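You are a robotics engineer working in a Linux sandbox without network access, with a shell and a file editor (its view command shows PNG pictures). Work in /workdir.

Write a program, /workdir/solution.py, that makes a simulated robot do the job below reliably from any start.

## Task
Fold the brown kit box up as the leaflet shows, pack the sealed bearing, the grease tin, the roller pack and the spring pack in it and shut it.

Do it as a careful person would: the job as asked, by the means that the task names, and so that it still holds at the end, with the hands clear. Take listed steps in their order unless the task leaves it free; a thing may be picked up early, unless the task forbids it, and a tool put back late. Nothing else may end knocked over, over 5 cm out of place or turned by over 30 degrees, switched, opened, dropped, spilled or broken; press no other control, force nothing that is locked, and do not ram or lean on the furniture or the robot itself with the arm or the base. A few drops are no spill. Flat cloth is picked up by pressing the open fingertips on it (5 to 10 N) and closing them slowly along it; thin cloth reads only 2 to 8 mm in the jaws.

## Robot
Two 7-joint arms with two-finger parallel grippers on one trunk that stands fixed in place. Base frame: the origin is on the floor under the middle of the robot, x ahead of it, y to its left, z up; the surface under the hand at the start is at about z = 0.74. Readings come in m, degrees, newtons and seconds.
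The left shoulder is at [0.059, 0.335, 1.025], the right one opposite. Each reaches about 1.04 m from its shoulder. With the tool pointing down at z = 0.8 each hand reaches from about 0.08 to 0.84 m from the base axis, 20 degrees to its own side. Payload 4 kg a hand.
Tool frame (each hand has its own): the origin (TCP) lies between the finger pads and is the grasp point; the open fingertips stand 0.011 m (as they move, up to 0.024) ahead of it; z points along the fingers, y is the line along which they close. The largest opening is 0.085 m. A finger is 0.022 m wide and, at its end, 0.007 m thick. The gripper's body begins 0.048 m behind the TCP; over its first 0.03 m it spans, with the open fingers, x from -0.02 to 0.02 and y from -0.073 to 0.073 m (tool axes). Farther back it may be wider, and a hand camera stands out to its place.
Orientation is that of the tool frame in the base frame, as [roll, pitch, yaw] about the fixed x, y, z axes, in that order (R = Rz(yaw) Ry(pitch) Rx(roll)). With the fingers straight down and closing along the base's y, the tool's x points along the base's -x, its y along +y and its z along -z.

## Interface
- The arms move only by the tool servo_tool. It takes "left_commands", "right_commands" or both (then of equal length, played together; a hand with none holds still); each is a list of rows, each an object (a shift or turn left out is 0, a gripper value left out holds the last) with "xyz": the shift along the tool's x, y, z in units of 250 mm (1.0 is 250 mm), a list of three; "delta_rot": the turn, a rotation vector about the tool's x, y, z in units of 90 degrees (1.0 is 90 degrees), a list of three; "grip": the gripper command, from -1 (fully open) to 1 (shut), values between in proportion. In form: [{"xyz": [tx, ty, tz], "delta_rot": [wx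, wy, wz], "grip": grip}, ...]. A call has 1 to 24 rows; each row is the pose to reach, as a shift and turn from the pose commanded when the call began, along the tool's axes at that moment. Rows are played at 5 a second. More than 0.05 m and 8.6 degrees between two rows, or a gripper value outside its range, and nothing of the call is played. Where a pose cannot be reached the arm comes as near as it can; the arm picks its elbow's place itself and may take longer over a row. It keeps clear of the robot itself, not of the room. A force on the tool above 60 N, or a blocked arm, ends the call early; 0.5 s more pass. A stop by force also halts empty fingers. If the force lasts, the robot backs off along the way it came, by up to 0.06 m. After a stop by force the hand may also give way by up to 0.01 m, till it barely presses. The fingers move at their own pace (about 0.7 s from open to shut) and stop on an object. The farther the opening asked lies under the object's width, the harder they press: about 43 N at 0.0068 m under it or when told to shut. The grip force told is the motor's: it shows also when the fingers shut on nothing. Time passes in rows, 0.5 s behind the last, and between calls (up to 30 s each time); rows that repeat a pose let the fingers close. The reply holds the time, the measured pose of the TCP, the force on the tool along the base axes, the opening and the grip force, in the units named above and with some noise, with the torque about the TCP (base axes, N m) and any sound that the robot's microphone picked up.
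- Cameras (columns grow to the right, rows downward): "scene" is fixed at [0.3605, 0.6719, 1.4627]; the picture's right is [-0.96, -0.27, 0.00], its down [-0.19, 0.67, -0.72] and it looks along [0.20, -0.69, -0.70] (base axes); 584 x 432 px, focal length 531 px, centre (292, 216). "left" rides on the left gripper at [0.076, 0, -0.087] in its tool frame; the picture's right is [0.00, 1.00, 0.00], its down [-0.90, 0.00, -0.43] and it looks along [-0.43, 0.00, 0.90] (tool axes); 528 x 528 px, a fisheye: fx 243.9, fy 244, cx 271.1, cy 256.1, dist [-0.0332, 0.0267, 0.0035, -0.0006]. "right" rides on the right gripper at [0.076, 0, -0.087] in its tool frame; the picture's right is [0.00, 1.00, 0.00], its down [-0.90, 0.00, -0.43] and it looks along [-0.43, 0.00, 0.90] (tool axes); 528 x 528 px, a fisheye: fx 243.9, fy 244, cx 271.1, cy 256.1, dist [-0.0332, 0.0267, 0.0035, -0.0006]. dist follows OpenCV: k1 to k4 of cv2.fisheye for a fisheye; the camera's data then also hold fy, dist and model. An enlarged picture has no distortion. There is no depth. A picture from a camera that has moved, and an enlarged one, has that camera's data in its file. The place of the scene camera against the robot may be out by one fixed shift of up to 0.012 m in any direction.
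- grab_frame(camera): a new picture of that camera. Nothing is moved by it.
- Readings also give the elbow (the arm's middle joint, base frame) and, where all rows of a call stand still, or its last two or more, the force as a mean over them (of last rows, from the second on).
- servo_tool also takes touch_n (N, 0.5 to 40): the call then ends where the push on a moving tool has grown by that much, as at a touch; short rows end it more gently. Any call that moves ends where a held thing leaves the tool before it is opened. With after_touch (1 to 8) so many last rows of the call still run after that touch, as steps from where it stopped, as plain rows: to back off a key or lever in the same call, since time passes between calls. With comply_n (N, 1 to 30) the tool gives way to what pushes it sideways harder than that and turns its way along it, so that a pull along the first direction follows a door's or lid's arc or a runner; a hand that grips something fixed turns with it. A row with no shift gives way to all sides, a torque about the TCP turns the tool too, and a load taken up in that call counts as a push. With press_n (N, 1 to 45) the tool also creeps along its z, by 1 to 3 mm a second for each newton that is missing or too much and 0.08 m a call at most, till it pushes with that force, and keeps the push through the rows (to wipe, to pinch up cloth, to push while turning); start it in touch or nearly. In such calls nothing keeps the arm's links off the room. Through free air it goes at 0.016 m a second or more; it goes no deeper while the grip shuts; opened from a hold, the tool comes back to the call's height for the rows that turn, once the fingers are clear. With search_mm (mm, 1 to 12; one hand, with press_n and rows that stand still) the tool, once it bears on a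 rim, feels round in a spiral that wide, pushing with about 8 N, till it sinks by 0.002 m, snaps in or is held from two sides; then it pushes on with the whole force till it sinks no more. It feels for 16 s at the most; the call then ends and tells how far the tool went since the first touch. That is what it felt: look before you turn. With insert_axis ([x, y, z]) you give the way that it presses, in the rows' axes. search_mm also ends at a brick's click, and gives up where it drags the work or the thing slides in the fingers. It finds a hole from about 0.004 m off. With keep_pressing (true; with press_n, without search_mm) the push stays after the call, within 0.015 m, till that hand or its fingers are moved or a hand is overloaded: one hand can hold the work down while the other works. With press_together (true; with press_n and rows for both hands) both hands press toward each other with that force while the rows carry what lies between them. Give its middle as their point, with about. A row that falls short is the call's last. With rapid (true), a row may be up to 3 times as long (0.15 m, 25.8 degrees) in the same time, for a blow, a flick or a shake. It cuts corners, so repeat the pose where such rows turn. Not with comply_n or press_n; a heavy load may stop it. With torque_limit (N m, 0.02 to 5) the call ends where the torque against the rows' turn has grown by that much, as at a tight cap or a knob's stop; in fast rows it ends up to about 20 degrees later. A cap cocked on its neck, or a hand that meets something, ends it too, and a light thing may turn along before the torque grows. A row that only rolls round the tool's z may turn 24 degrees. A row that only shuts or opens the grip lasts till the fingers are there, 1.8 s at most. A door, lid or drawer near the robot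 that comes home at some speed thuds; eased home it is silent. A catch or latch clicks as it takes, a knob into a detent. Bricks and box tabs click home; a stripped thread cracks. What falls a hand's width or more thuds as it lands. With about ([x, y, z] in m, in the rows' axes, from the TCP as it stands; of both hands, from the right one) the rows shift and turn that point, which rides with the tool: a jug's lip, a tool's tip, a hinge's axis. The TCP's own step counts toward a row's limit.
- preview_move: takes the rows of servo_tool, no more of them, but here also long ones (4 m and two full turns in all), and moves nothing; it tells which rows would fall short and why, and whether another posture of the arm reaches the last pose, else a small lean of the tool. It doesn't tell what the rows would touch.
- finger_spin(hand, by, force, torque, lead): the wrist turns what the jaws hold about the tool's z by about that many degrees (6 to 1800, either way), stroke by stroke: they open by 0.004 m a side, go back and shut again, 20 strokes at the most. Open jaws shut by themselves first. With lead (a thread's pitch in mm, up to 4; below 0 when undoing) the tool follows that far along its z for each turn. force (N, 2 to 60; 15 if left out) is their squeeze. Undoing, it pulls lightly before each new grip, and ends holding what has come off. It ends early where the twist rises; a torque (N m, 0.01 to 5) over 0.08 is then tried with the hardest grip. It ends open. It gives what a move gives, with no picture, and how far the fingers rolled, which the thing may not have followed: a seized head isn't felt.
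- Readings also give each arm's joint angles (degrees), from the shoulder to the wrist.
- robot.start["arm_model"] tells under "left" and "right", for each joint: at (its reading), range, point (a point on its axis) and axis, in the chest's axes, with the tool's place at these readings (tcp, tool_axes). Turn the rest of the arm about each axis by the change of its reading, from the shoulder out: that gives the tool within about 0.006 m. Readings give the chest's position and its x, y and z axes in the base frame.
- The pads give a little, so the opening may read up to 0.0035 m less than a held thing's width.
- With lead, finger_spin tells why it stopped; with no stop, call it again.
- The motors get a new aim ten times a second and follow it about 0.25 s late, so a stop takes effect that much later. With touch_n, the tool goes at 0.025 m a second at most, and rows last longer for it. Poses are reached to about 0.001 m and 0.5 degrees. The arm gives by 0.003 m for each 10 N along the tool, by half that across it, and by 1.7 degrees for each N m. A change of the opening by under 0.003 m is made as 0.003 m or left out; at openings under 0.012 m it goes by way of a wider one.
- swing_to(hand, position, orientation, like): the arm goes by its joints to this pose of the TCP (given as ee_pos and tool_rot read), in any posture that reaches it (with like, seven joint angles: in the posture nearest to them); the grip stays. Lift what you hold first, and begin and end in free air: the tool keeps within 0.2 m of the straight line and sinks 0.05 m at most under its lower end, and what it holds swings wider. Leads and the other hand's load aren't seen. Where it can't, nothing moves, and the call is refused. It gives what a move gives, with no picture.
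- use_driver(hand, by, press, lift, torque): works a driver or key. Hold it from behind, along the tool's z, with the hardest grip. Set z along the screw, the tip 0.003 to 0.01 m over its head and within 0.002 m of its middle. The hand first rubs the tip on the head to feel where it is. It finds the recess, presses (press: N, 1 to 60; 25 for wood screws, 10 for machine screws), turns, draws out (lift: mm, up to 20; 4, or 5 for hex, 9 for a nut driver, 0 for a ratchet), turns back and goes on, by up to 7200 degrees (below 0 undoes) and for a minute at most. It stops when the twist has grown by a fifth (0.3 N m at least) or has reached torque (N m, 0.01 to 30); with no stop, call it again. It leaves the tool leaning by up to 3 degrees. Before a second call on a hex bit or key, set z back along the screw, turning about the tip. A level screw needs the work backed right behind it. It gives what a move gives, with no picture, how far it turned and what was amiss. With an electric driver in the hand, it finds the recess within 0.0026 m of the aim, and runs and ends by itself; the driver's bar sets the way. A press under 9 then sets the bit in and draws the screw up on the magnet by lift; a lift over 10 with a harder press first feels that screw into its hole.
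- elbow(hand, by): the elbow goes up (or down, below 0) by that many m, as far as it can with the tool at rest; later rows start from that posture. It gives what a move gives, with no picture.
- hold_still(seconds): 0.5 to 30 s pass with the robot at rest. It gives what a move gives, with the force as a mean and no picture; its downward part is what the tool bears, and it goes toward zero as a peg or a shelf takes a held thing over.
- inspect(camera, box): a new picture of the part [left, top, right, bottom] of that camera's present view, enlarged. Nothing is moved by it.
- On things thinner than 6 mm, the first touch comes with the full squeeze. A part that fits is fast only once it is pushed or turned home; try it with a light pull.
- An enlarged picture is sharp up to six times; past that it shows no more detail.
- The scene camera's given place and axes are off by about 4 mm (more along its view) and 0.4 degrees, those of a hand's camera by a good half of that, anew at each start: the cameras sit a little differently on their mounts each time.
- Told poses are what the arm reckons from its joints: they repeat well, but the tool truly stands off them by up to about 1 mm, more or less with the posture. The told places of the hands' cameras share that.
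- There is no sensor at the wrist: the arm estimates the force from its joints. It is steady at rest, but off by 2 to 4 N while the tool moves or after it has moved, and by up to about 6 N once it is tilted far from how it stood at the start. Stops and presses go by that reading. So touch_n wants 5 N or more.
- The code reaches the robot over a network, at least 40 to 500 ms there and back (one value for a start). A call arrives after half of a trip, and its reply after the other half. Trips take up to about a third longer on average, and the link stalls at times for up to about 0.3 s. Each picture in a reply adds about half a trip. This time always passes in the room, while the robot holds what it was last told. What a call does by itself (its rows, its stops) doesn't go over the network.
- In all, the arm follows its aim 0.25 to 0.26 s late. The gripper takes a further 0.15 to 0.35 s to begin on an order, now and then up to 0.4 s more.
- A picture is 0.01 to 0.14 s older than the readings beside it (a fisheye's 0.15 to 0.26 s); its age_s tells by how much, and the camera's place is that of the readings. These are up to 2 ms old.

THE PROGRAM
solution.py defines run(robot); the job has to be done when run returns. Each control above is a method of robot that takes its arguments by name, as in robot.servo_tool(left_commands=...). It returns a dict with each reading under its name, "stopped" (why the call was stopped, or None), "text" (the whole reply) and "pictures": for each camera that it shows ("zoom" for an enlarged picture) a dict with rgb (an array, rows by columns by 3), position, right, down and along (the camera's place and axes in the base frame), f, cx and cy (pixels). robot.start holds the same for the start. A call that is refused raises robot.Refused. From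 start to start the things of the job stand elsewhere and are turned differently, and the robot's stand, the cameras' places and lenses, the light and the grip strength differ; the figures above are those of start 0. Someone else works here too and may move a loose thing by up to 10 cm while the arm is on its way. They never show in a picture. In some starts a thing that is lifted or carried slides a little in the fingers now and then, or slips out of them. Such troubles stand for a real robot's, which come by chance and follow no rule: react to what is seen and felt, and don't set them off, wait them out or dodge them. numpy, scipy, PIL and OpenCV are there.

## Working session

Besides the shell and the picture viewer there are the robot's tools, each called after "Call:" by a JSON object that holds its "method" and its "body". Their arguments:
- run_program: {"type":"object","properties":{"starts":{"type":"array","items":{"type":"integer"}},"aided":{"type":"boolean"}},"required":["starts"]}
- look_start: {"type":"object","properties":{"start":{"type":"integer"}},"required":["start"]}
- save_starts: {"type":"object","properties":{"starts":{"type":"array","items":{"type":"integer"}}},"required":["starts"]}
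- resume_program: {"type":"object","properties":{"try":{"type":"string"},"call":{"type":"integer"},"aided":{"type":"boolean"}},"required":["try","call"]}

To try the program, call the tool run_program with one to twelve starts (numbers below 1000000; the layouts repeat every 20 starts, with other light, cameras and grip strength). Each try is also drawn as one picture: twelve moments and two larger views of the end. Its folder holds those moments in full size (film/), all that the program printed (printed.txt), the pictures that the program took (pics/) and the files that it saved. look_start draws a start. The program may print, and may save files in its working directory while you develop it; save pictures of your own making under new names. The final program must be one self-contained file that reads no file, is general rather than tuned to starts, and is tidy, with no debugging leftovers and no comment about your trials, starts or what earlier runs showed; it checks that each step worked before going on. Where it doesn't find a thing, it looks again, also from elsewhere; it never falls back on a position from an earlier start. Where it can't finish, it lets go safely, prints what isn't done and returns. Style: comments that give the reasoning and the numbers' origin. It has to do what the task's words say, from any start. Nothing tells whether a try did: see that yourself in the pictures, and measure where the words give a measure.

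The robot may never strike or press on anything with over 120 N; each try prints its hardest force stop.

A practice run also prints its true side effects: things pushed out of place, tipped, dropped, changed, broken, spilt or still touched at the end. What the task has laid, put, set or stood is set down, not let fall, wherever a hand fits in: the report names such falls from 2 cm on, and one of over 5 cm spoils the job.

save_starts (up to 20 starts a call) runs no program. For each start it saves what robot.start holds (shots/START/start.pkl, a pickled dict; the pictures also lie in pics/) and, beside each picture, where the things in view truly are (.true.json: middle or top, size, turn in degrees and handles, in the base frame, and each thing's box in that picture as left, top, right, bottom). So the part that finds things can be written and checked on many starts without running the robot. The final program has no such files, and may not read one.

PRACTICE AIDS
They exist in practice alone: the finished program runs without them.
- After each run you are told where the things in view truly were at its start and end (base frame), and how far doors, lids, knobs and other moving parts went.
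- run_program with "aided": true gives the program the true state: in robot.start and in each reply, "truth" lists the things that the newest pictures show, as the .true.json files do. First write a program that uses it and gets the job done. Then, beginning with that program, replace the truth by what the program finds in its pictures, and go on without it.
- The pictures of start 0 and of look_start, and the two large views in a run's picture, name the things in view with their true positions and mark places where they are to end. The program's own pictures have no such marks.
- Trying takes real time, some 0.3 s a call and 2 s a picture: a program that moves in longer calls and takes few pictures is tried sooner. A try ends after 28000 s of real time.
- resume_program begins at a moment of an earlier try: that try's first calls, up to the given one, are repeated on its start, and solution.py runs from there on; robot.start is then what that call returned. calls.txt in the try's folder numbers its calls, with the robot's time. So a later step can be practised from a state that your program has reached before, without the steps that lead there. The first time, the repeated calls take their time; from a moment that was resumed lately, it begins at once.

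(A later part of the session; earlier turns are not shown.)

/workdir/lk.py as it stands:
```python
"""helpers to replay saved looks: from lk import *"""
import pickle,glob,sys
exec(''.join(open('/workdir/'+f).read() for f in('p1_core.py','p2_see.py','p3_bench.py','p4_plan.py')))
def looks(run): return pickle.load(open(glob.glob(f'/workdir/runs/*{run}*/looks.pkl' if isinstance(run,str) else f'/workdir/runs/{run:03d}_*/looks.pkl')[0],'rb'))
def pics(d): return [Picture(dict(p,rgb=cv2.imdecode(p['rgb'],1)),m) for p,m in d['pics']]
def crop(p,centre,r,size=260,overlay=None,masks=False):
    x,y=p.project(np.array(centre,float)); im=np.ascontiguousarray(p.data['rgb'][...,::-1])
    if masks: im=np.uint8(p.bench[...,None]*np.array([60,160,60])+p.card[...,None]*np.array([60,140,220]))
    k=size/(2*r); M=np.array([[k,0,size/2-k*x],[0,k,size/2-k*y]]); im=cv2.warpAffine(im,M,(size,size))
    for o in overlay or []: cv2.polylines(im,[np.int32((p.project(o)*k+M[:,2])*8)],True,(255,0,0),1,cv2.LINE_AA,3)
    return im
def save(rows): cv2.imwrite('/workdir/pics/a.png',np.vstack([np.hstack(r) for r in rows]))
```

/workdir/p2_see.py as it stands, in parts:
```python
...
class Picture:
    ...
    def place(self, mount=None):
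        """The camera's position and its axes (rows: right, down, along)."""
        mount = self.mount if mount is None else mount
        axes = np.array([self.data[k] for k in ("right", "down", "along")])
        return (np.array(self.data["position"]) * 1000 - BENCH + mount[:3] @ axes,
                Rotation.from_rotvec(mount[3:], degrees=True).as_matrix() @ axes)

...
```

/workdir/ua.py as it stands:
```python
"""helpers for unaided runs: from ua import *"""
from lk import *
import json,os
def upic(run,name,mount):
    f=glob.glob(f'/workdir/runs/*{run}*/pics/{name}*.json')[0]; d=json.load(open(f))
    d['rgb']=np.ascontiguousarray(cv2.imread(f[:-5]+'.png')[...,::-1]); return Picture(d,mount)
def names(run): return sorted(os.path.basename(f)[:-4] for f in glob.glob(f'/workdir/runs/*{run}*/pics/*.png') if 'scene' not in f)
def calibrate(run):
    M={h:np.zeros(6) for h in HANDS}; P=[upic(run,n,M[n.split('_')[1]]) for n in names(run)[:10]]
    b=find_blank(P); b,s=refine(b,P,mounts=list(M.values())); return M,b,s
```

```bash
cd /workdir; ls runs/092_start120/film; cat > chk.py <<'E'
"""chk.py RUN_ : packed tray and final box of every try"""
from ua import *
import sys
tiles=[]
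for r in sorted(glob.glob(f'runs/{sys.argv[1]}*')):
    run=os.path.basename(r); ns=[n for n in names(run) if 'left' in n]
    P=[upic(run,n,np.zeros(6)) for n in ns[-5:]]
    last=P[-1]; pos,ax=last.place()
    # the last look stands over (-30,120) of the box frame, camera 76 ahead
    fwd=-ax[1]*(1,1,0); fwd/=np.linalg.norm(fwd); side=np.cross(Z,fwd)
    c=pos*(1,1,0)-46*fwd-120*side+25*Z
    row=[crop(P[0],c,95,212),crop(last,c,125,212)]
    cv2.putText(row[0],run[4:],(3,14),0,.5,(0,0,255),1); tiles.append(np.hstack(row))
while len(tiles)%3: tiles.append(tiles[0]*0)
save([tiles[i:i+3] for i in range(0,len(tiles),3)])
E
python3 chk.py 092_
```

```text
00_0s.png
01_48s.png
02_92s.png
03_136s.png
04_198s.png
05_276s.png
06_347s.png
07_479s.png
08_664s.png
09_817s.png
10_957s.png
11_1119s.png
```

View /workdir/pics/a.png

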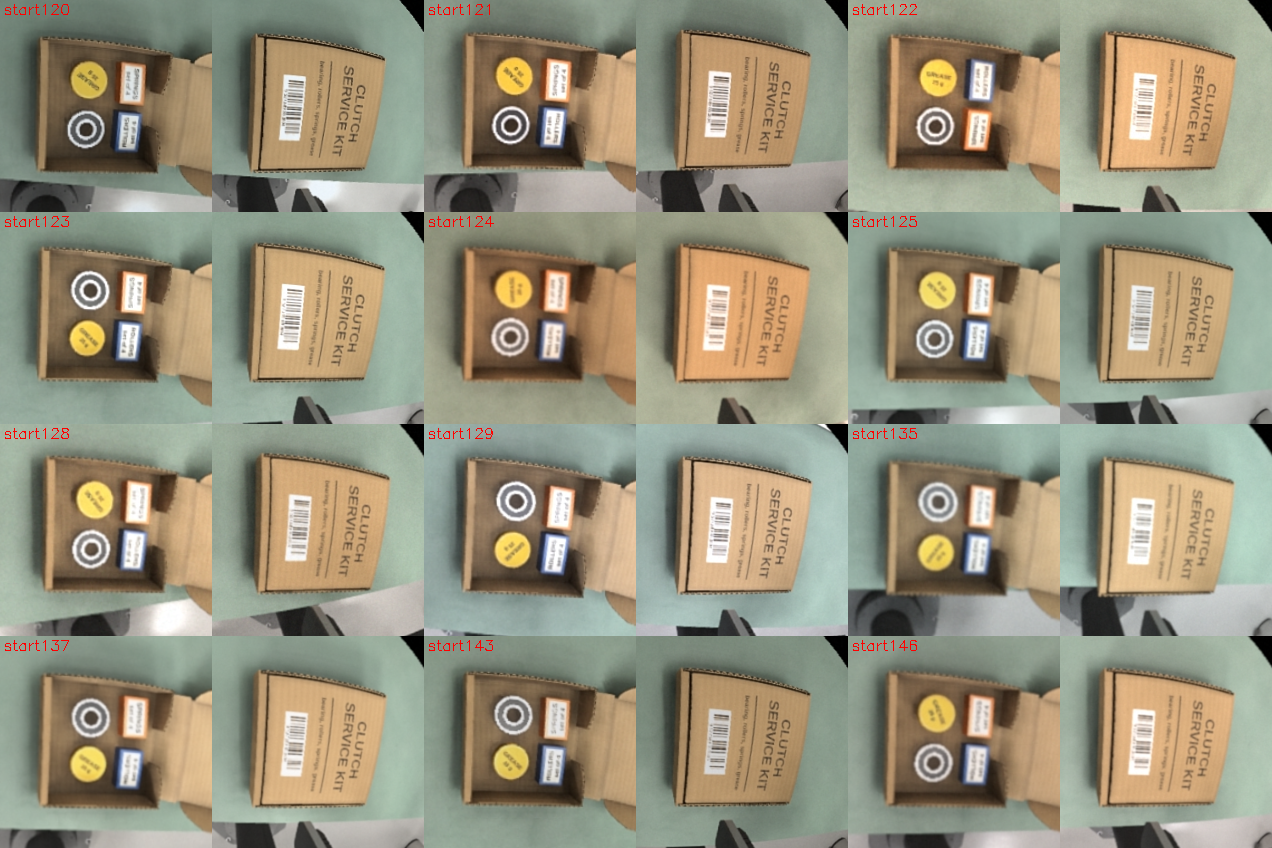

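Call:
{"method": "run_program", "body": {"starts": [130,131,132,133,134,136,138,139,147,157,145,141], "aided": false}}

```text
start 130: the program ran to its end; ended at 1124 s after 535 calls; force stops 0; side effects: none; picture: runs/093_start130/film.png
truly, at the start (base frame, m): brown kit box middle [0.488, 0.03, 0.741], turned -170.0 degrees; sealed bearing middle [0.623, 0.344, 0.749], turned -6.0 degrees; brown kit box inside top [0.489, 0.029, 0.743], turned -170.0 degrees; grease tin middle [0.513, 0.323, 0.75], turned -162.0 degrees; roller pack middle [0.538, -0.351, 0.751], turned 155.0 degrees; spring pack middle [0.738, -0.27, 0.751], turned -7.0 degrees; brown kit box inner wall middle [0.459, 0.194, 0.741], turned to 0.0 degrees (shut 90.0, open 0.0); brown kit box wall top middle [0.464, 0.167, 0.741], turned to -0.0 degrees (shut 90.0, open 0.0); brown kit box front wall middle [0.469, 0.14, 0.741], turned to -0.0 degrees (shut 90.0, open 0.0); brown kit box left front ear middle [0.573, 0.16, 0.741], turned to -0.0 degrees (shut 90.0, open 0.0); brown kit box right back ear middle [0.404, -0.097, 0.741], turned to 0.0 degrees (shut 90.0, open 0.0); brown kit box right lid wing middle [0.433, -0.204, 0.741], turned to 0.0 degrees (shut 90.0, open 0.0); brown kit box back wall middle [0.508, -0.079, 0.741], turned to -0.0 degrees (shut 90.0, open 0.0); brown kit box right front ear middle [0.364, 0.122, 0.741], turned to -0.0 degrees (shut 90.0, open 0.0); brown kit box lid middle [0.527, -0.183, 0.741], turned to 0.0 degrees (shut 90.0, open 0.0); brown kit box left side middle [0.593, 0.049, 0.741], turned to 0.0 degrees (shut 90.0, open 0.0)
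truly, at the end (base frame, m): brown kit box inside top [0.493, 0.06, 0.743], turned 178.0 degrees; brown kit box wall top middle [0.496, 0.145, 0.79], turned to 92.4 degrees (shut 90.0, open 0.0); brown kit box right front ear middle [0.444, 0.147, 0.766], turned to 89.6 degrees (shut 90.0, open 0.0); brown kit box lid flap middle [0.496, 0.138, 0.769], turned to 88.5 degrees (shut 90.0, open 0.0); brown kit box front wall middle [0.496, 0.148, 0.766], turned to 89.4 degrees (shut 90.0, open 0.0); brown kit box inner wall middle [0.496, 0.141, 0.766], turned to 86.8 degrees (shut 90.0, open 0.0); brown kit box lid middle [0.492, 0.056, 0.79], turned to 91.5 degrees (shut 90.0, open 0.0); brown kit box right lid wing middle [0.415, 0.062, 0.771], turned to 87.8 degrees (shut 90.0, open 0.0); brown kit box right side middle [0.411, 0.065, 0.766], turned to 89.4 degrees (shut 90.0, open 0.0); brown kit box back wall middle [0.489, -0.025, 0.766], turned to 89.1 degrees (shut 90.0, open 0.0); brown kit box left lid wing middle [0.57, 0.056, 0.771], turned to 87.8 degrees (shut 90.0, open 0.0); brown kit box left side middle [0.574, 0.058, 0.766], turned to 89.4 degrees (shut 90.0, open 0.0); yellow plug middle [0.419, -0.402, 0.747], turned -90.0 degrees; box leaflet middle [0.86, 0.067, 0.873], turned -83.0 degrees; yellow plug middle [0.419, -0.448, 0.747], turned -90.0 degrees; yellow lead middle [0.572, -0.402, 0.743]
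truly, parts that move: brown kit box inner wall turns from 90 (shut) to 0 (open) degrees: 0 at the start, 0 to 109.6 on the way, 86.8 at the end; brown kit box wall top turns from 90 (shut) to 0 (open) degrees: -0 at the start, -0 to 97.7 on the way, 92.4 at the end; brown kit box front wall turns from 90 (shut) to 0 (open) degrees: -0 at the start, -0 to 98.2 on the way, 89.4 at the end; brown kit box left front ear turns from 90 (shut) to 0 (open) degrees: -0 at the start, -0.1 to 172 on the way, 89.6 at the end; brown kit box right back ear turns from 90 (shut) to 0 (open) degrees: 0 at the start, -0.1 to 172 on the way, 96 at the end; brown kit box right lid wing turns from 90 (shut) to 0 (open) degrees: 0 at the start, 0 to 100.8 on the way, 87.8 at the end; brown kit box back wall turns from 90 (shut) to 0 (open) degrees: -0 at the start, -0.3 to 90.7 on the way, 89.1 at the end; brown kit box right front ear turns from 90 (shut) to 0 (open) degrees: -0 at the start, -0 to 172 on the way, 89.6 at the end
The box is folded, packed and shut.

start 131: the program ran to its end; ended at 1094 s after 552 calls; force stops 0; side effects: none; picture: runs/093_start131/film.png
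truly, at the start (base frame, m): brown kit box middle [0.484, -0.01, 0.741], turned -163.0 degrees; sealed bearing middle [0.497, 0.286, 0.749], turned 129.0 degrees; brown kit box inside top [0.484, -0.012, 0.743], turned -163.0 degrees; grease tin middle [0.735, 0.178, 0.75], turned -115.0 degrees; roller pack middle [0.653, -0.383, 0.751], turned -25.0 degrees; spring pack middle [0.449, -0.369, 0.751], turned -48.0 degrees; brown kit box right lid wing middle [0.457, -0.249, 0.741], turned to 0.0 degrees (shut 90.0, open 0.0); brown kit box lid middle [0.548, -0.218, 0.741], turned to 0.0 degrees (shut 90.0, open 0.0); brown kit box right back ear middle [0.415, -0.147, 0.741], turned to 0.0 degrees (shut 90.0, open 0.0); brown kit box lid flap middle [0.578, -0.314, 0.741], turned to 0.0 degrees (shut 90.0, open 0.0); brown kit box back wall middle [0.517, -0.116, 0.741], turned to -0.0 degrees (shut 90.0, open 0.0); brown kit box left front ear middle [0.552, 0.129, 0.741], turned to -0.0 degrees (shut 90.0, open 0.0); brown kit box left lid wing middle [0.641, -0.192, 0.741], turned to 0.0 degrees (shut 90.0, open 0.0); brown kit box front wall middle [0.451, 0.096, 0.741], turned to -0.0 degrees (shut 90.0, open 0.0); brown kit box wall top middle [0.443, 0.123, 0.741], turned to -0.0 degrees (shut 90.0, open 0.0); brown kit box inner wall middle [0.434, 0.149, 0.741], turned to 0.0 degrees (shut 90.0, open 0.0)
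truly, at the end (base frame, m): brown kit box inside top [0.478, 0.001, 0.743], turned -169.0 degrees; brown kit box wall top middle [0.462, 0.084, 0.79], turned to 91.5 degrees (shut 90.0, open 0.0); brown kit box lid flap middle [0.463, 0.076, 0.769], turned to 86.6 degrees (shut 90.0, open 0.0); brown kit box front wall middle [0.461, 0.088, 0.766], turned to 89.4 degrees (shut 90.0, open 0.0); brown kit box inner wall middle [0.463, 0.081, 0.766], turned to 87.7 degrees (shut 90.0, open 0.0); brown kit box lid middle [0.479, -0.005, 0.79], turned to 93.1 degrees (shut 90.0, open 0.0); brown kit box right lid wing middle [0.402, -0.016, 0.771], turned to 87.7 degrees (shut 90.0, open 0.0); brown kit box right side middle [0.397, -0.013, 0.766], turned to 89.3 degrees (shut 90.0, open 0.0); brown kit box back wall middle [0.494, -0.084, 0.766], turned to 87.5 degrees (shut 90.0, open 0.0); brown kit box left lid wing middle [0.555, 0.013, 0.771], turned to 87.7 degrees (shut 90.0, open 0.0); brown kit box left side middle [0.558, 0.018, 0.766], turned to 89.3 degrees (shut 90.0, open 0.0); yellow plug middle [0.419, -0.452, 0.747], turned -90.0 degrees; yellow plug middle [0.419, -0.498, 0.747], turned -90.0 degrees; yellow lead middle [0.572, -0.452, 0.743]; yellow plug middle [0.419, -0.544, 0.747], turned -90.0 degrees; yellow lead middle [0.572, -0.498, 0.743]
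truly, parts that move: brown kit box right lid wing turns from 90 (shut) to 0 (open) degrees: 0 at the start, 0 to 102.8 on the way, 87.7 at the end; brown kit box lid turns from 90 (shut) to 0 (open) degrees: 0 at the start, -1.2 to 93.1 on the way, 93.1 at the end; brown kit box right back ear turns from 90 (shut) to 0 (open) degrees: 0 at the start, -0.1 to 169.2 on the way, 89.5 at the end; brown kit box lid flap turns from 90 (shut) to 0 (open) degrees: 0 at the start, -0.1 to 104.3 on the way, 86.6 at the end; brown kit box back wall turns from 90 (shut) to 0 (open) degrees: -0 at the start, -0.2 to 90.6 on the way, 87.5 at the end; brown kit box left front ear turns from 90 (shut) to 0 (open) degrees: -0 at the start, -0.1 to 170.1 on the way, 89.6 at the end; brown kit box left lid wing turns from 90 (shut) to 0 (open) degrees: 0 at the start, -0.2 to 101 on the way, 87.7 at the end; brown kit box front wall turns from 90 (shut) to 0 (open) degrees: -0 at the start, -0 to 98.3 on the way, 89.4 at the end
The box is folded, packed and shut.

start 132: the program ran to its end; ended at 1158 s after 604 calls; force stops 0; side effects: none; picture: runs/093_start132/film.png
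truly, at the start (base frame, m): brown kit box middle [0.552, 0.03, 0.741], turned 155.0 degrees; sealed bearing middle [0.473, 0.267, 0.749], turned 137.0 degrees; brown kit box inside top [0.552, 0.029, 0.743], turned 155.0 degrees; grease tin middle [0.758, 0.261, 0.75], turned -174.0 degrees; roller pack middle [0.729, -0.277, 0.751], turned -158.0 degrees; spring pack middle [0.676, -0.356, 0.751], turned 103.0 degrees; brown kit box right front ear middle [0.503, 0.177, 0.741], turned to -0.0 degrees (shut 90.0, open 0.0); brown kit box wall top middle [0.611, 0.157, 0.741], turned to -0.0 degrees (shut 90.0, open 0.0); brown kit box inner wall middle [0.622, 0.182, 0.741], turned to -0.0 degrees (shut 90.0, open 0.0); brown kit box front wall middle [0.599, 0.132, 0.741], turned to -0.0 degrees (shut 90.0, open 0.0); brown kit box right side middle [0.456, 0.075, 0.741], turned to 0.0 degrees (shut 90.0, open 0.0); brown kit box left lid wing middle [0.547, -0.21, 0.741], turned to 0.0 degrees (shut 90.0, open 0.0); brown kit box lid flap middle [0.419, -0.259, 0.741], turned to 0.0 degrees (shut 90.0, open 0.0); brown kit box lid middle [0.461, -0.167, 0.741], turned to -0.0 degrees (shut 90.0, open 0.0); brown kit box left front ear middle [0.696, 0.088, 0.741], turned to -0.0 degrees (shut 90.0, open 0.0); brown kit box right back ear middle [0.41, -0.026, 0.741], turned to 0.0 degrees (shut 90.0, open 0.0)
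truly, at the end (base frame, m): brown kit box inside top [0.537, 0.035, 0.743], turned 178.0 degrees; brown kit box wall top middle [0.539, 0.12, 0.791], turned to 89.8 degrees (shut 90.0, open 0.0); brown kit box right front ear middle [0.487, 0.121, 0.766], turned to 89.6 degrees (shut 90.0, open 0.0); brown kit box lid flap middle [0.539, 0.112, 0.769], turned to 87.1 degrees (shut 90.0, open 0.0); brown kit box front wall middle [0.54, 0.123, 0.766], turned to 89.4 degrees (shut 90.0, open 0.0); brown kit box inner wall middle [0.539, 0.116, 0.766], turned to 89.4 degrees (shut 90.0, open 0.0); brown kit box lid middle [0.536, 0.029, 0.79], turned to 92.7 degrees (shut 90.0, open 0.0); brown kit box right lid wing middle [0.459, 0.035, 0.771], turned to 87.7 degrees (shut 90.0, open 0.0); brown kit box right side middle [0.455, 0.039, 0.766], turned to 89.3 degrees (shut 90.0, open 0.0); brown kit box back wall middle [0.534, -0.051, 0.766], turned to 87.9 degrees (shut 90.0, open 0.0); brown kit box left lid wing middle [0.614, 0.03, 0.771], turned to 87.7 degrees (shut 90.0, open 0.0); brown kit box left side middle [0.618, 0.034, 0.766], turned to 89.3 degrees (shut 90.0, open 0.0); yellow plug middle [0.469, -0.452, 0.747], turned -90.0 degrees; yellow plug middle [0.469, -0.498, 0.747], turned -90.0 degrees
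truly, parts that move: brown kit box right front ear turns from 90 (shut) to 0 (open) degrees: -0 at the start, -0 to 170.5 on the way, 89.6 at the end; brown kit box wall top turns from 90 (shut) to 0 (open) degrees: -0 at the start, -0 to 98.3 on the way, 89.8 at the end; brown kit box inner wall turns from 90 (shut) to 0 (open) degrees: -0 at the start, -0 to 110.7 on the way, 89.4 at the end; brown kit box front wall turns from 90 (shut) to 0 (open) degrees: -0 at the start, -0 to 97.9 on the way, 89.4 at the end; brown kit box right side turns from 90 (shut) to 0 (open) degrees: 0 at the start, 0 to 132.8 on the way, 89.3 at the end; brown kit box left lid wing turns from 90 (shut) to 0 (open) degrees: 0 at the start, 0 to 101.4 on the way, 87.7 at the end; brown kit box lid flap turns from 90 (shut) to 0 (open) degrees: 0 at the start, -0.5 to 104.2 on the way, 87.1 at the end; brown kit box lid turns from 90 (shut) to 0 (open) degrees: -0 at the start, -1.2 to 92.7 on the way, 92.7 at the end
The box is folded, packed and shut.

start 133: the program ran to its end; ended at 1080 s after 568 calls; force stops 0; side effects: none; picture: runs/093_start133/film.png
truly, at the start (base frame, m): brown kit box middle [0.451, 0.114, 0.741], turned 139.0 degrees; sealed bearing middle [0.385, 0.38, 0.749], turned -143.0 degrees; brown kit box inside top [0.45, 0.113, 0.743], turned 139.0 degrees; grease tin middle [0.488, 0.403, 0.75], turned 17.0 degrees; roller pack middle [0.548, -0.274, 0.751], turned 84.0 degrees; spring pack middle [0.41, -0.198, 0.751], turned 44.0 degrees; brown kit box right front ear middle [0.445, 0.269, 0.741], turned to -0.0 degrees (shut 90.0, open 0.0); brown kit box left back ear middle [0.458, -0.039, 0.741], turned to 0.0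 degrees (shut 90.0, open 0.0); brown kit box left lid wing middle [0.379, -0.115, 0.741], turned to 0.0 degrees (shut 90.0, open 0.0); brown kit box wall top middle [0.542, 0.219, 0.741], turned to -0.0 degrees (shut 90.0, open 0.0); brown kit box inner wall middle [0.56, 0.24, 0.741], turned to -0.0 degrees (shut 90.0, open 0.0); brown kit box front wall middle [0.524, 0.198, 0.741], turned to -0.0 degrees (shut 90.0, open 0.0); brown kit box right side middle [0.371, 0.184, 0.741], turned to 0.0 degrees (shut 90.0, open 0.0); brown kit box back wall middle [0.378, 0.03, 0.741], turned to -0.0 degrees (shut 90.0, open 0.0); brown kit box lid middle [0.308, -0.05, 0.741], turned to -0.0 degrees (shut 90.0, open 0.0); brown kit box left side middle [0.531, 0.045, 0.741], turned to -0.0 degrees (shut 90.0, open 0.0)
truly, at the end (base frame, m): brown kit box inside top [0.497, 0.123, 0.743], turned 178.0 degrees; brown kit box wall top middle [0.501, 0.208, 0.791], turned to 89.4 degrees (shut 90.0, open 0.0); brown kit box lid flap middle [0.501, 0.2, 0.769], turned to 89.2 degrees (shut 90.0, open 0.0); brown kit box front wall middle [0.501, 0.211, 0.766], turned to 89.4 degrees (shut 90.0, open 0.0); brown kit box inner wall middle [0.501, 0.204, 0.766], turned to 89.8 degrees (shut 90.0, open 0.0); brown kit box lid middle [0.497, 0.119, 0.79], turned to 90.9 degrees (shut 90.0, open 0.0); brown kit box right lid wing middle [0.42, 0.125, 0.771], turned to 87.7 degrees (shut 90.0, open 0.0); brown kit box right side middle [0.416, 0.128, 0.766], turned to 89.2 degrees (shut 90.0, open 0.0); brown kit box back wall middle [0.494, 0.038, 0.766], turned to 89.6 degrees (shut 90.0, open 0.0); brown kit box left lid wing middle [0.575, 0.119, 0.771], turned to 87.7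 degrees (shut 90.0, open 0.0); brown kit box left side middle [0.579, 0.121, 0.766], turned to 89.2 degrees (shut 90.0, open 0.0); yellow plug middle [0.369, -0.352, 0.747], turned -90.0 degrees; yellow lead middle [0.522, -0.352, 0.743]; yellow plug middle [0.369, -0.398, 0.747], turned -90.0 degrees
truly, parts that move: brown kit box right front ear turns from 90 (shut) to 0 (open) degrees: -0 at the start, -0.2 to 172 on the way, 89.6 at the end; brown kit box left back ear turns from 90 (shut) to 0 (open) degrees: 0 at the start, -0.1 to 172 on the way, 94.7 at the end; brown kit box left lid wing turns from 90 (shut) to 0 (open) degrees: 0 at the start, 0 to 100.5 on the way, 87.7 at the end; brown kit box wall top turns from 90 (shut) to 0 (open) degrees: -0 at the start, -0 to 98.3 on the way, 89.4 at the end; brown kit box inner wall turns from 90 (shut) to 0 (open) degrees: -0 at the start, -0 to 110.1 on the way, 89.8 at the end; brown kit box front wall turns from 90 (shut) to 0 (open) degrees: -0 at the start, -0 to 98.3 on the way, 89.4 at the end; brown kit box right side turns from 90 (shut) to 0 (open) degrees: 0 at the start, 0 to 134.2 on the way, 89.2 at the end; brown kit box back wall turns from 90 (shut) to 0 (open) degrees: -0 at the start, -0.8 to 90.7 on the way, 89.6 at the end
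The box is folded, packed and shut.

start 134: the program ran to its end; ended at 1277 s after 578 calls; force stops 0; side effects: none; picture: runs/093_start134/film.png
truly, at the start (base frame, m): brown kit box middle [0.576, -0.012, 0.741], turned 176.0 degrees; sealed bearing middle [0.682, 0.298, 0.749], turned -146.0 degrees; brown kit box inside top [0.576, -0.014, 0.743], turned 176.0 degrees; grease tin middle [0.448, 0.281, 0.75], turned -159.0 degrees; roller pack middle [0.449, -0.339, 0.751], turned -174.0 degrees; spring pack middle [0.406, -0.148, 0.751], turned -122.0 degrees; brown kit box back wall middle [0.569, -0.123, 0.741], turned to -0.0 degrees (shut 90.0, open 0.0); brown kit box right back ear middle [0.464, -0.116, 0.741], turned to 0.0 degrees (shut 90.0, open 0.0); brown kit box lid middle [0.562, -0.229, 0.741], turned to 0.0 degrees (shut 90.0, open 0.0); brown kit box right lid wing middle [0.466, -0.226, 0.741], turned to 0.0 degrees (shut 90.0, open 0.0); brown kit box left lid wing middle [0.658, -0.238, 0.741], turned to 0.0 degrees (shut 90.0, open 0.0); brown kit box left back ear middle [0.675, -0.129, 0.741], turned to 0.0 degrees (shut 90.0, open 0.0); brown kit box lid flap middle [0.556, -0.33, 0.741], turned to 0.0 degrees (shut 90.0, open 0.0); brown kit box right side middle [0.471, -0.005, 0.741], turned to 0.0 degrees (shut 90.0, open 0.0); brown kit box right front ear middle [0.478, 0.107, 0.741], turned to -0.0 degrees (shut 90.0, open 0.0); brown kit box left side middle [0.682, -0.019, 0.741], turned to 0.0 degrees (shut 90.0, open 0.0)
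truly, at the end (base frame, m): brown kit box inside top [0.536, 0.007, 0.743], turned 180.0 degrees; brown kit box wall top middle [0.536, 0.092, 0.791], turned to 89.0 degrees (shut 90.0, open 0.0); brown kit box right front ear middle [0.484, 0.092, 0.766], turned to 89.6 degrees (shut 90.0, open 0.0); brown kit box lid flap middle [0.536, 0.085, 0.769], turned to 88.9 degrees (shut 90.0, open 0.0); brown kit box front wall middle [0.536, 0.096, 0.766], turned to 89.4 degrees (shut 90.0, open 0.0); brown kit box inner wall middle [0.536, 0.088, 0.766], turned to 90.1 degrees (shut 90.0, open 0.0); brown kit box lid middle [0.536, 0.003, 0.79], turned to 91.2 degrees (shut 90.0, open 0.0); brown kit box right lid wing middle [0.458, 0.007, 0.771], turned to 87.7 degrees (shut 90.0, open 0.0); brown kit box right side middle [0.454, 0.009, 0.766], turned to 89.2 degrees (shut 90.0, open 0.0); brown kit box back wall middle [0.536, -0.078, 0.766], turned to 89.3 degrees (shut 90.0, open 0.0); brown kit box left lid wing middle [0.614, 0.006, 0.771], turned to 87.7 degrees (shut 90.0, open 0.0); brown kit box left side middle [0.618, 0.008, 0.766], turned to 89.2 degrees (shut 90.0, open 0.0); yellow plug middle [0.419, -0.402, 0.747], turned -90.0 degrees; yellow plug middle [0.419, -0.448, 0.747], turned -90.0 degrees; yellow lead middle [0.572, -0.402, 0.743]; yellow lead middle [0.572, -0.448, 0.743]
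truly, parts that move: brown kit box back wall turns from 90 (shut) to 0 (open) degrees: -0 at the start, -1.5 to 90.7 on the way, 89.3 at the end; brown kit box right back ear turns from 90 (shut) to 0 (open) degrees: 0 at the start, -0.3 to 170.9 on the way, 93.7 at the end; brown kit box lid turns from 90 (shut) to 0 (open) degrees: 0 at the start, -1.4 to 91.2 on the way, 91.2 at the end; brown kit box right lid wing turns from 90 (shut) to 0 (open) degrees: 0 at the start, 0 to 103.3 on the way, 87.7 at the end; brown kit box left lid wing turns from 90 (shut) to 0 (open) degrees: 0 at the start, 0 to 97.4 on the way, 87.7 at the end; brown kit box left back ear turns from 90 (shut) to 0 (open) degrees: 0 at the start, 0 to 172 on the way, 93.6 at the end; brown kit box lid flap turns from 90 (shut) to 0 (open) degrees: 0 at the start, -0.4 to 109.3 on the way, 88.9 at the end; brown kit box right side turns from 90 (shut) to 0 (open) degrees: 0 at the start, 0 to 134.3 on the way, 89.2 at the end
The box is folded, packed and shut.

start 136: the program ran to its end; ended at 1033 s after 499 calls; force stops 0; side effects: none; picture: runs/093_start136/film.png
truly, at the start (base frame, m): brown kit box middle [0.545, -0.032, 0.741], turned -152.0 degrees; sealed bearing middle [0.429, 0.268, 0.749], turned 156.0 degrees; brown kit box inside top [0.546, -0.033, 0.743], turned -152.0 degrees; grease tin middle [0.701, 0.253, 0.75], turned 26.0 degrees; roller pack middle [0.44, -0.363, 0.751], turned 117.0 degrees; spring pack middle [0.579, -0.398, 0.751], turned -73.0 degrees; brown kit box right lid wing middle [0.566, -0.271, 0.741], turned to 0.0 degrees (shut 90.0, open 0.0); brown kit box left front ear middle [0.585, 0.118, 0.741], turned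 to -0.0 degrees (shut 90.0, open 0.0); brown kit box wall top middle [0.479, 0.091, 0.741], turned to -0.0 degrees (shut 90.0, open 0.0); brown kit box inner wall middle [0.466, 0.115, 0.741], turned to 0.0 degrees (shut 90.0, open 0.0); brown kit box front wall middle [0.492, 0.066, 0.741], turned to -0.0 degrees (shut 90.0, open 0.0); yellow lead middle [0.572, -0.452, 0.743]; yellow plug middle [0.419, -0.452, 0.747], turned -90.0 degrees; brown kit box right back ear middle [0.505, -0.179, 0.741], turned to 0.0 degrees (shut 90.0, open 0.0); yellow lead middle [0.572, -0.498, 0.743]; brown kit box lid middle [0.649, -0.223, 0.741], turned to 0.0 degrees (shut 90.0, open 0.0)
truly, at the end (base frame, m): brown kit box inside top [0.545, 0.05, 0.743], turned -179.0 degrees; brown kit box wall top middle [0.544, 0.135, 0.791], turned to 88.2 degrees (shut 90.0, open 0.0); brown kit box lid flap middle [0.544, 0.127, 0.769], turned to 87.3 degrees (shut 90.0, open 0.0); brown kit box right front ear middle [0.492, 0.134, 0.766], turned to 89.6 degrees (shut 90.0, open 0.0); brown kit box front wall middle [0.544, 0.139, 0.766], turned to 89.4 degrees (shut 90.0, open 0.0); brown kit box inner wall middle [0.544, 0.131, 0.767], turned to 91.0 degrees (shut 90.0, open 0.0); brown kit box lid middle [0.545, 0.045, 0.79], turned to 92.5 degrees (shut 90.0, open 0.0); brown kit box right lid wing middle [0.467, 0.047, 0.771], turned to 87.7 degrees (shut 90.0, open 0.0); brown kit box right side middle [0.463, 0.051, 0.766], turned to 89.3 degrees (shut 90.0, open 0.0); brown kit box back wall middle [0.546, -0.036, 0.766], turned to 88.0 degrees (shut 90.0, open 0.0); brown kit box left lid wing middle [0.623, 0.049, 0.771], turned to 87.7 degrees (shut 90.0, open 0.0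); brown kit box left side middle [0.627, 0.053, 0.766], turned to 89.3 degrees (shut 90.0, open 0.0); yellow plug middle [0.419, -0.452, 0.747], turned -90.0 degrees; yellow lead middle [0.572, -0.452, 0.743]; yellow plug middle [0.419, -0.498, 0.747], turned -90.0 degrees; box leaflet middle [0.878, -0.072, 0.873], turned -91.0 degrees
truly, parts that move: brown kit box right lid wing turns from 90 (shut) to 0 (open) degrees: 0 at the start, -0.3 to 102.6 on the way, 87.7 at the end; brown kit box left front ear turns from 90 (shut) to 0 (open) degrees: -0 at the start, -0 to 169.2 on the way, 89.6 at the end; brown kit box wall top turns from 90 (shut) to 0 (open) degrees: -0 at the start, -0 to 89.1 on the way, 88.2 at the end; brown kit box inner wall turns from 90 (shut) to 0 (open) degrees: 0 at the start, 0 to 120.5 on the way, 91 at the end; brown kit box front wall turns from 90 (shut) to 0 (open) degrees: -0 at the start, -0 to 97.8 on the way, 89.4 at the end; brown kit box right back ear turns from 90 (shut) to 0 (open) degrees: 0 at the start, -0.1 to 169.7 on the way, 91.9 at the end; brown kit box lid turns from 90 (shut) to 0 (open) degrees: 0 at the start, -1.3 to 92.5 on the way, 92.5 at the end; brown kit box lid flap turns from 90 (shut) to 0 (open) degrees: 0 at the start, -0.6 to 104.2 on the way, 87.3 at the end
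The box is folded, packed and shut.

start 138: the program ran to its end; ended at 1185 s after 524 calls; force stops 0; side effects: none; picture: runs/093_start138/film.png
truly, at the start (base frame, m): brown kit box middle [0.408, 0.046, 0.741], turned 154.0 degrees; sealed bearing middle [0.327, 0.267, 0.749], turned -170.0 degrees; brown kit box inside top [0.408, 0.044, 0.743], turned 154.0 degrees; grease tin middle [0.524, 0.3, 0.75], turned -56.0 degrees; roller pack middle [0.462, -0.403, 0.751], turned -128.0 degrees; spring pack middle [0.588, -0.358, 0.751], turned 110.0 degrees; brown kit box wall top middle [0.469, 0.171, 0.741], turned to -0.0 degrees (shut 90.0, open 0.0); brown kit box inner wall middle [0.481, 0.196, 0.741], turned to 0.0 degrees (shut 90.0, open 0.0); brown kit box left front ear middle [0.553, 0.101, 0.741], turned to -0.0 degrees (shut 90.0, open 0.0); brown kit box front wall middle [0.457, 0.146, 0.741], turned to -0.0 degrees (shut 90.0, open 0.0); brown kit box left lid wing middle [0.399, -0.195, 0.741], turned to 0.0 degrees (shut 90.0, open 0.0); brown kit box left back ear middle [0.456, -0.1, 0.741], turned to 0.0 degrees (shut 90.0, open 0.0); box leaflet middle [0.735, 0.066, 0.873], turned -106.0 degrees; brown kit box left side middle [0.504, 0.0, 0.741], turned to -0.0 degrees (shut 90.0, open 0.0); brown kit box right front ear middle [0.362, 0.193, 0.741], turned to -0.0 degrees (shut 90.0, open 0.0); brown kit box lid middle [0.314, -0.15, 0.741], turned to 0.0 degrees (shut 90.0, open 0.0)
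truly, at the end (base frame, m): brown kit box inside top [0.407, 0.093, 0.743], turned -169.0 degrees; brown kit box wall top middle [0.391, 0.177, 0.79], turned to 91.9 degrees (shut 90.0, open 0.0); brown kit box right front ear middle [0.339, 0.167, 0.766], turned to 89.6 degrees (shut 90.0, open 0.0); brown kit box lid flap middle [0.392, 0.169, 0.769], turned to 86.5 degrees (shut 90.0, open 0.0); brown kit box front wall middle [0.39, 0.18, 0.766], turned to 89.4 degrees (shut 90.0, open 0.0); brown kit box inner wall middle [0.392, 0.173, 0.766], turned to 87.2 degrees (shut 90.0, open 0.0); brown kit box lid middle [0.408, 0.088, 0.79], turned to 93.1 degrees (shut 90.0, open 0.0); brown kit box right lid wing middle [0.331, 0.076, 0.771], turned to 87.8 degrees (shut 90.0, open 0.0); brown kit box right side middle [0.326, 0.079, 0.766], turned to 89.4 degrees (shut 90.0, open 0.0); brown kit box back wall middle [0.423, 0.009, 0.766], turned to 87.4 degrees (shut 90.0, open 0.0); brown kit box left lid wing middle [0.484, 0.105, 0.771], turned to 87.8 degrees (shut 90.0, open 0.0); brown kit box left side middle [0.487, 0.11, 0.766], turned to 89.4 degrees (shut 90.0, open 0.0); brown kit box left back ear middle [0.476, 0.023, 0.766], turned to 89.4 degrees (shut 90.0, open 0.0); box leaflet middle [0.735, 0.066, 0.873], turned -106.0 degrees; yellow plug middle [0.319, -0.452, 0.747], turned -90.0 degrees
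truly, parts that move: brown kit box wall top turns from 90 (shut) to 0 (open) degrees: -0 at the start, -0 to 97.2 on the way, 91.9 at the end; brown kit box inner wall turns from 90 (shut) to 0 (open) degrees: 0 at the start, 0 to 104.5 on the way, 87.2 at the end; brown kit box left front ear turns from 90 (shut) to 0 (open) degrees: -0 at the start, -1 to 169.2 on the way, 89.6 at the end; brown kit box front wall turns from 90 (shut) to 0 (open) degrees: -0 at the start, -0.1 to 97.6 on the way, 89.4 at the end; brown kit box left lid wing turns from 90 (shut) to 0 (open) degrees: 0 at the start, -0.2 to 99.8 on the way, 87.8 at the end; brown kit box left back ear turns from 90 (shut) to 0 (open) degrees: 0 at the start, -0.9 to 171.5 on the way, 89.4 at the end; brown kit box left side turns from 90 (shut) to 0 (open) degrees: -0 at the start, -0 to 134.6 on the way, 89.4 at the end; brown kit box right front ear turns from 90 (shut) to 0 (open) degrees: -0 at the start, -0.6 to 171 on the way, 89.6 at the end
The box is folded, packed and shut.

start 139: the program ran to its end; ended at 968 s after 515 calls; force stops 0; side effects: none; picture: runs/093_start139/film.png
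truly, at the start (base frame, m): brown kit box middle [0.481, 0.07, 0.741], turned -172.0 degrees; sealed bearing middle [0.338, 0.393, 0.749], turned 10.0 degrees; brown kit box inside top [0.481, 0.069, 0.743], turned -172.0 degrees; grease tin middle [0.441, 0.383, 0.75], turned -137.0 degrees; roller pack middle [0.67, -0.181, 0.751], turned 74.0 degrees; spring pack middle [0.313, -0.018, 0.751], turned -61.0 degrees; brown kit box lid middle [0.512, -0.145, 0.741], turned to 0.0 degrees (shut 90.0, open 0.0); brown kit box back wall middle [0.497, -0.04, 0.741], turned to -0.0 degrees (shut 90.0, open 0.0); brown kit box left lid wing middle [0.608, -0.134, 0.741], turned to 0.0 degrees (shut 90.0, open 0.0); brown kit box left back ear middle [0.602, -0.024, 0.741], turned to 0.0 degrees (shut 90.0, open 0.0); brown kit box right lid wing middle [0.418, -0.162, 0.741], turned to 0.0 degrees (shut 90.0, open 0.0); brown kit box right back ear middle [0.392, -0.055, 0.741], turned to 0.0 degrees (shut 90.0, open 0.0); brown kit box lid flap middle [0.527, -0.245, 0.741], turned to 0.0 degrees (shut 90.0, open 0.0); brown kit box left side middle [0.586, 0.086, 0.741], turned to 0.0 degrees (shut 90.0, open 0.0); brown kit box right side middle [0.376, 0.055, 0.741], turned to 0.0 degrees (shut 90.0, open 0.0); box leaflet middle [0.797, 0.084, 0.873], turned -90.0 degrees
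truly, at the end (base frame, m): brown kit box inside top [0.482, 0.065, 0.743], turned -173.0 degrees; brown kit box wall top middle [0.472, 0.15, 0.79], turned to 90.8 degrees (shut 90.0, open 0.0); brown kit box right front ear middle [0.42, 0.143, 0.766], turned to 89.6 degrees (shut 90.0, open 0.0); brown kit box lid flap middle [0.473, 0.142, 0.769], turned to 88.5 degrees (shut 90.0, open 0.0); brown kit box front wall middle [0.472, 0.153, 0.766], turned to 89.4 degrees (shut 90.0, open 0.0); brown kit box inner wall middle [0.473, 0.146, 0.766], turned to 88.4 degrees (shut 90.0, open 0.0); brown kit box lid middle [0.483, 0.061, 0.79], turned to 91.5 degrees (shut 90.0, open 0.0); brown kit box right lid wing middle [0.405, 0.055, 0.771], turned to 87.7 degrees (shut 90.0, open 0.0); brown kit box right side middle [0.401, 0.057, 0.766], turned to 89.2 degrees (shut 90.0, open 0.0); brown kit box back wall middle [0.493, -0.02, 0.766], turned to 89.0 degrees (shut 90.0, open 0.0); brown kit box left lid wing middle [0.56, 0.073, 0.771], turned to 87.7 degrees (shut 90.0, open 0.0); brown kit box left side middle [0.564, 0.076, 0.766], turned to 89.2 degrees (shut 90.0, open 0.0); yellow plug middle [0.319, -0.352, 0.747], turned -90.0 degrees; yellow lead middle [0.472, -0.352, 0.743]; yellow plug middle [0.319, -0.398, 0.747], turned -90.0 degrees; yellow lead middle [0.472, -0.398, 0.743]
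truly, parts that move: brown kit box lid turns from 90 (shut) to 0 (open) degrees: 0 at the start, -1.4 to 91.5 on the way, 91.5 at the end; brown kit box back wall turns from 90 (shut) to 0 (open) degrees: -0 at the start, -0.3 to 90.6 on the way, 89 at the end; brown kit box left lid wing turns from 90 (shut) to 0 (open) degrees: 0 at the start, 0 to 100.6 on the way, 87.7 at the end; brown kit box left back ear turns from 90 (shut) to 0 (open) degrees: 0 at the start, -0.1 to 172 on the way, 92.6 at the end; brown kit box right lid wing turns from 90 (shut) to 0 (open) degrees: 0 at the start, 0 to 101.6 on the way, 87.7 at the end; brown kit box right back ear turns from 90 (shut) to 0 (open) degrees: 0 at the start, -0.1 to 170.8 on the way, 93.6 at the end; brown kit box lid flap turns from 90 (shut) to 0 (open) degrees: 0 at the start, -0.6 to 106.3 on the way, 88.5 at the end; brown kit box left side turns from 90 (shut) to 0 (open) degrees: 0 at the start, 0 to 133.8 on the way, 89.2 at the end
The box is folded, packed and shut.

start 147: the program ran to its end; ended at 1118 s after 574 calls; force stops 0; side effects: none; picture: runs/093_start147/film.png
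truly, at the start (base frame, m): brown kit box middle [0.458, 0.094, 0.741], turned 153.0 degrees; sealed bearing middle [0.368, 0.309, 0.749], turned 176.0 degrees; brown kit box inside top [0.458, 0.092, 0.743], turned 153.0 degrees; grease tin middle [0.668, 0.3, 0.75], turned 169.0 degrees; roller pack middle [0.361, -0.284, 0.751], turned 72.0 degrees; spring pack middle [0.516, -0.277, 0.751], turned -130.0 degrees; brown kit box right front ear middle [0.414, 0.242, 0.741], turned to -0.0 degrees (shut 90.0, open 0.0); brown kit box inner wall middle [0.533, 0.243, 0.741], turned to 0.0 degrees (shut 90.0, open 0.0); brown kit box wall top middle [0.521, 0.218, 0.741], turned to -0.0 degrees (shut 90.0, open 0.0); brown kit box front wall middle [0.508, 0.193, 0.741], turned to -0.0 degrees (shut 90.0, open 0.0); brown kit box left lid wing middle [0.445, -0.146, 0.741], turned to 0.0 degrees (shut 90.0, open 0.0); brown kit box lid middle [0.361, -0.1, 0.741], turned to -0.0 degrees (shut 90.0, open 0.0); brown kit box lid flap middle [0.315, -0.191, 0.741], turned to 0.0 degrees (shut 90.0, open 0.0); brown kit box right side middle [0.363, 0.142, 0.741], turned to 0.0 degrees (shut 90.0, open 0.0); brown kit box left back ear middle [0.503, -0.053, 0.741], turned to 0.0 degrees (shut 90.0, open 0.0); brown kit box back wall middle [0.408, -0.005, 0.741], turned to -0.0 degrees (shut 90.0, open 0.0)
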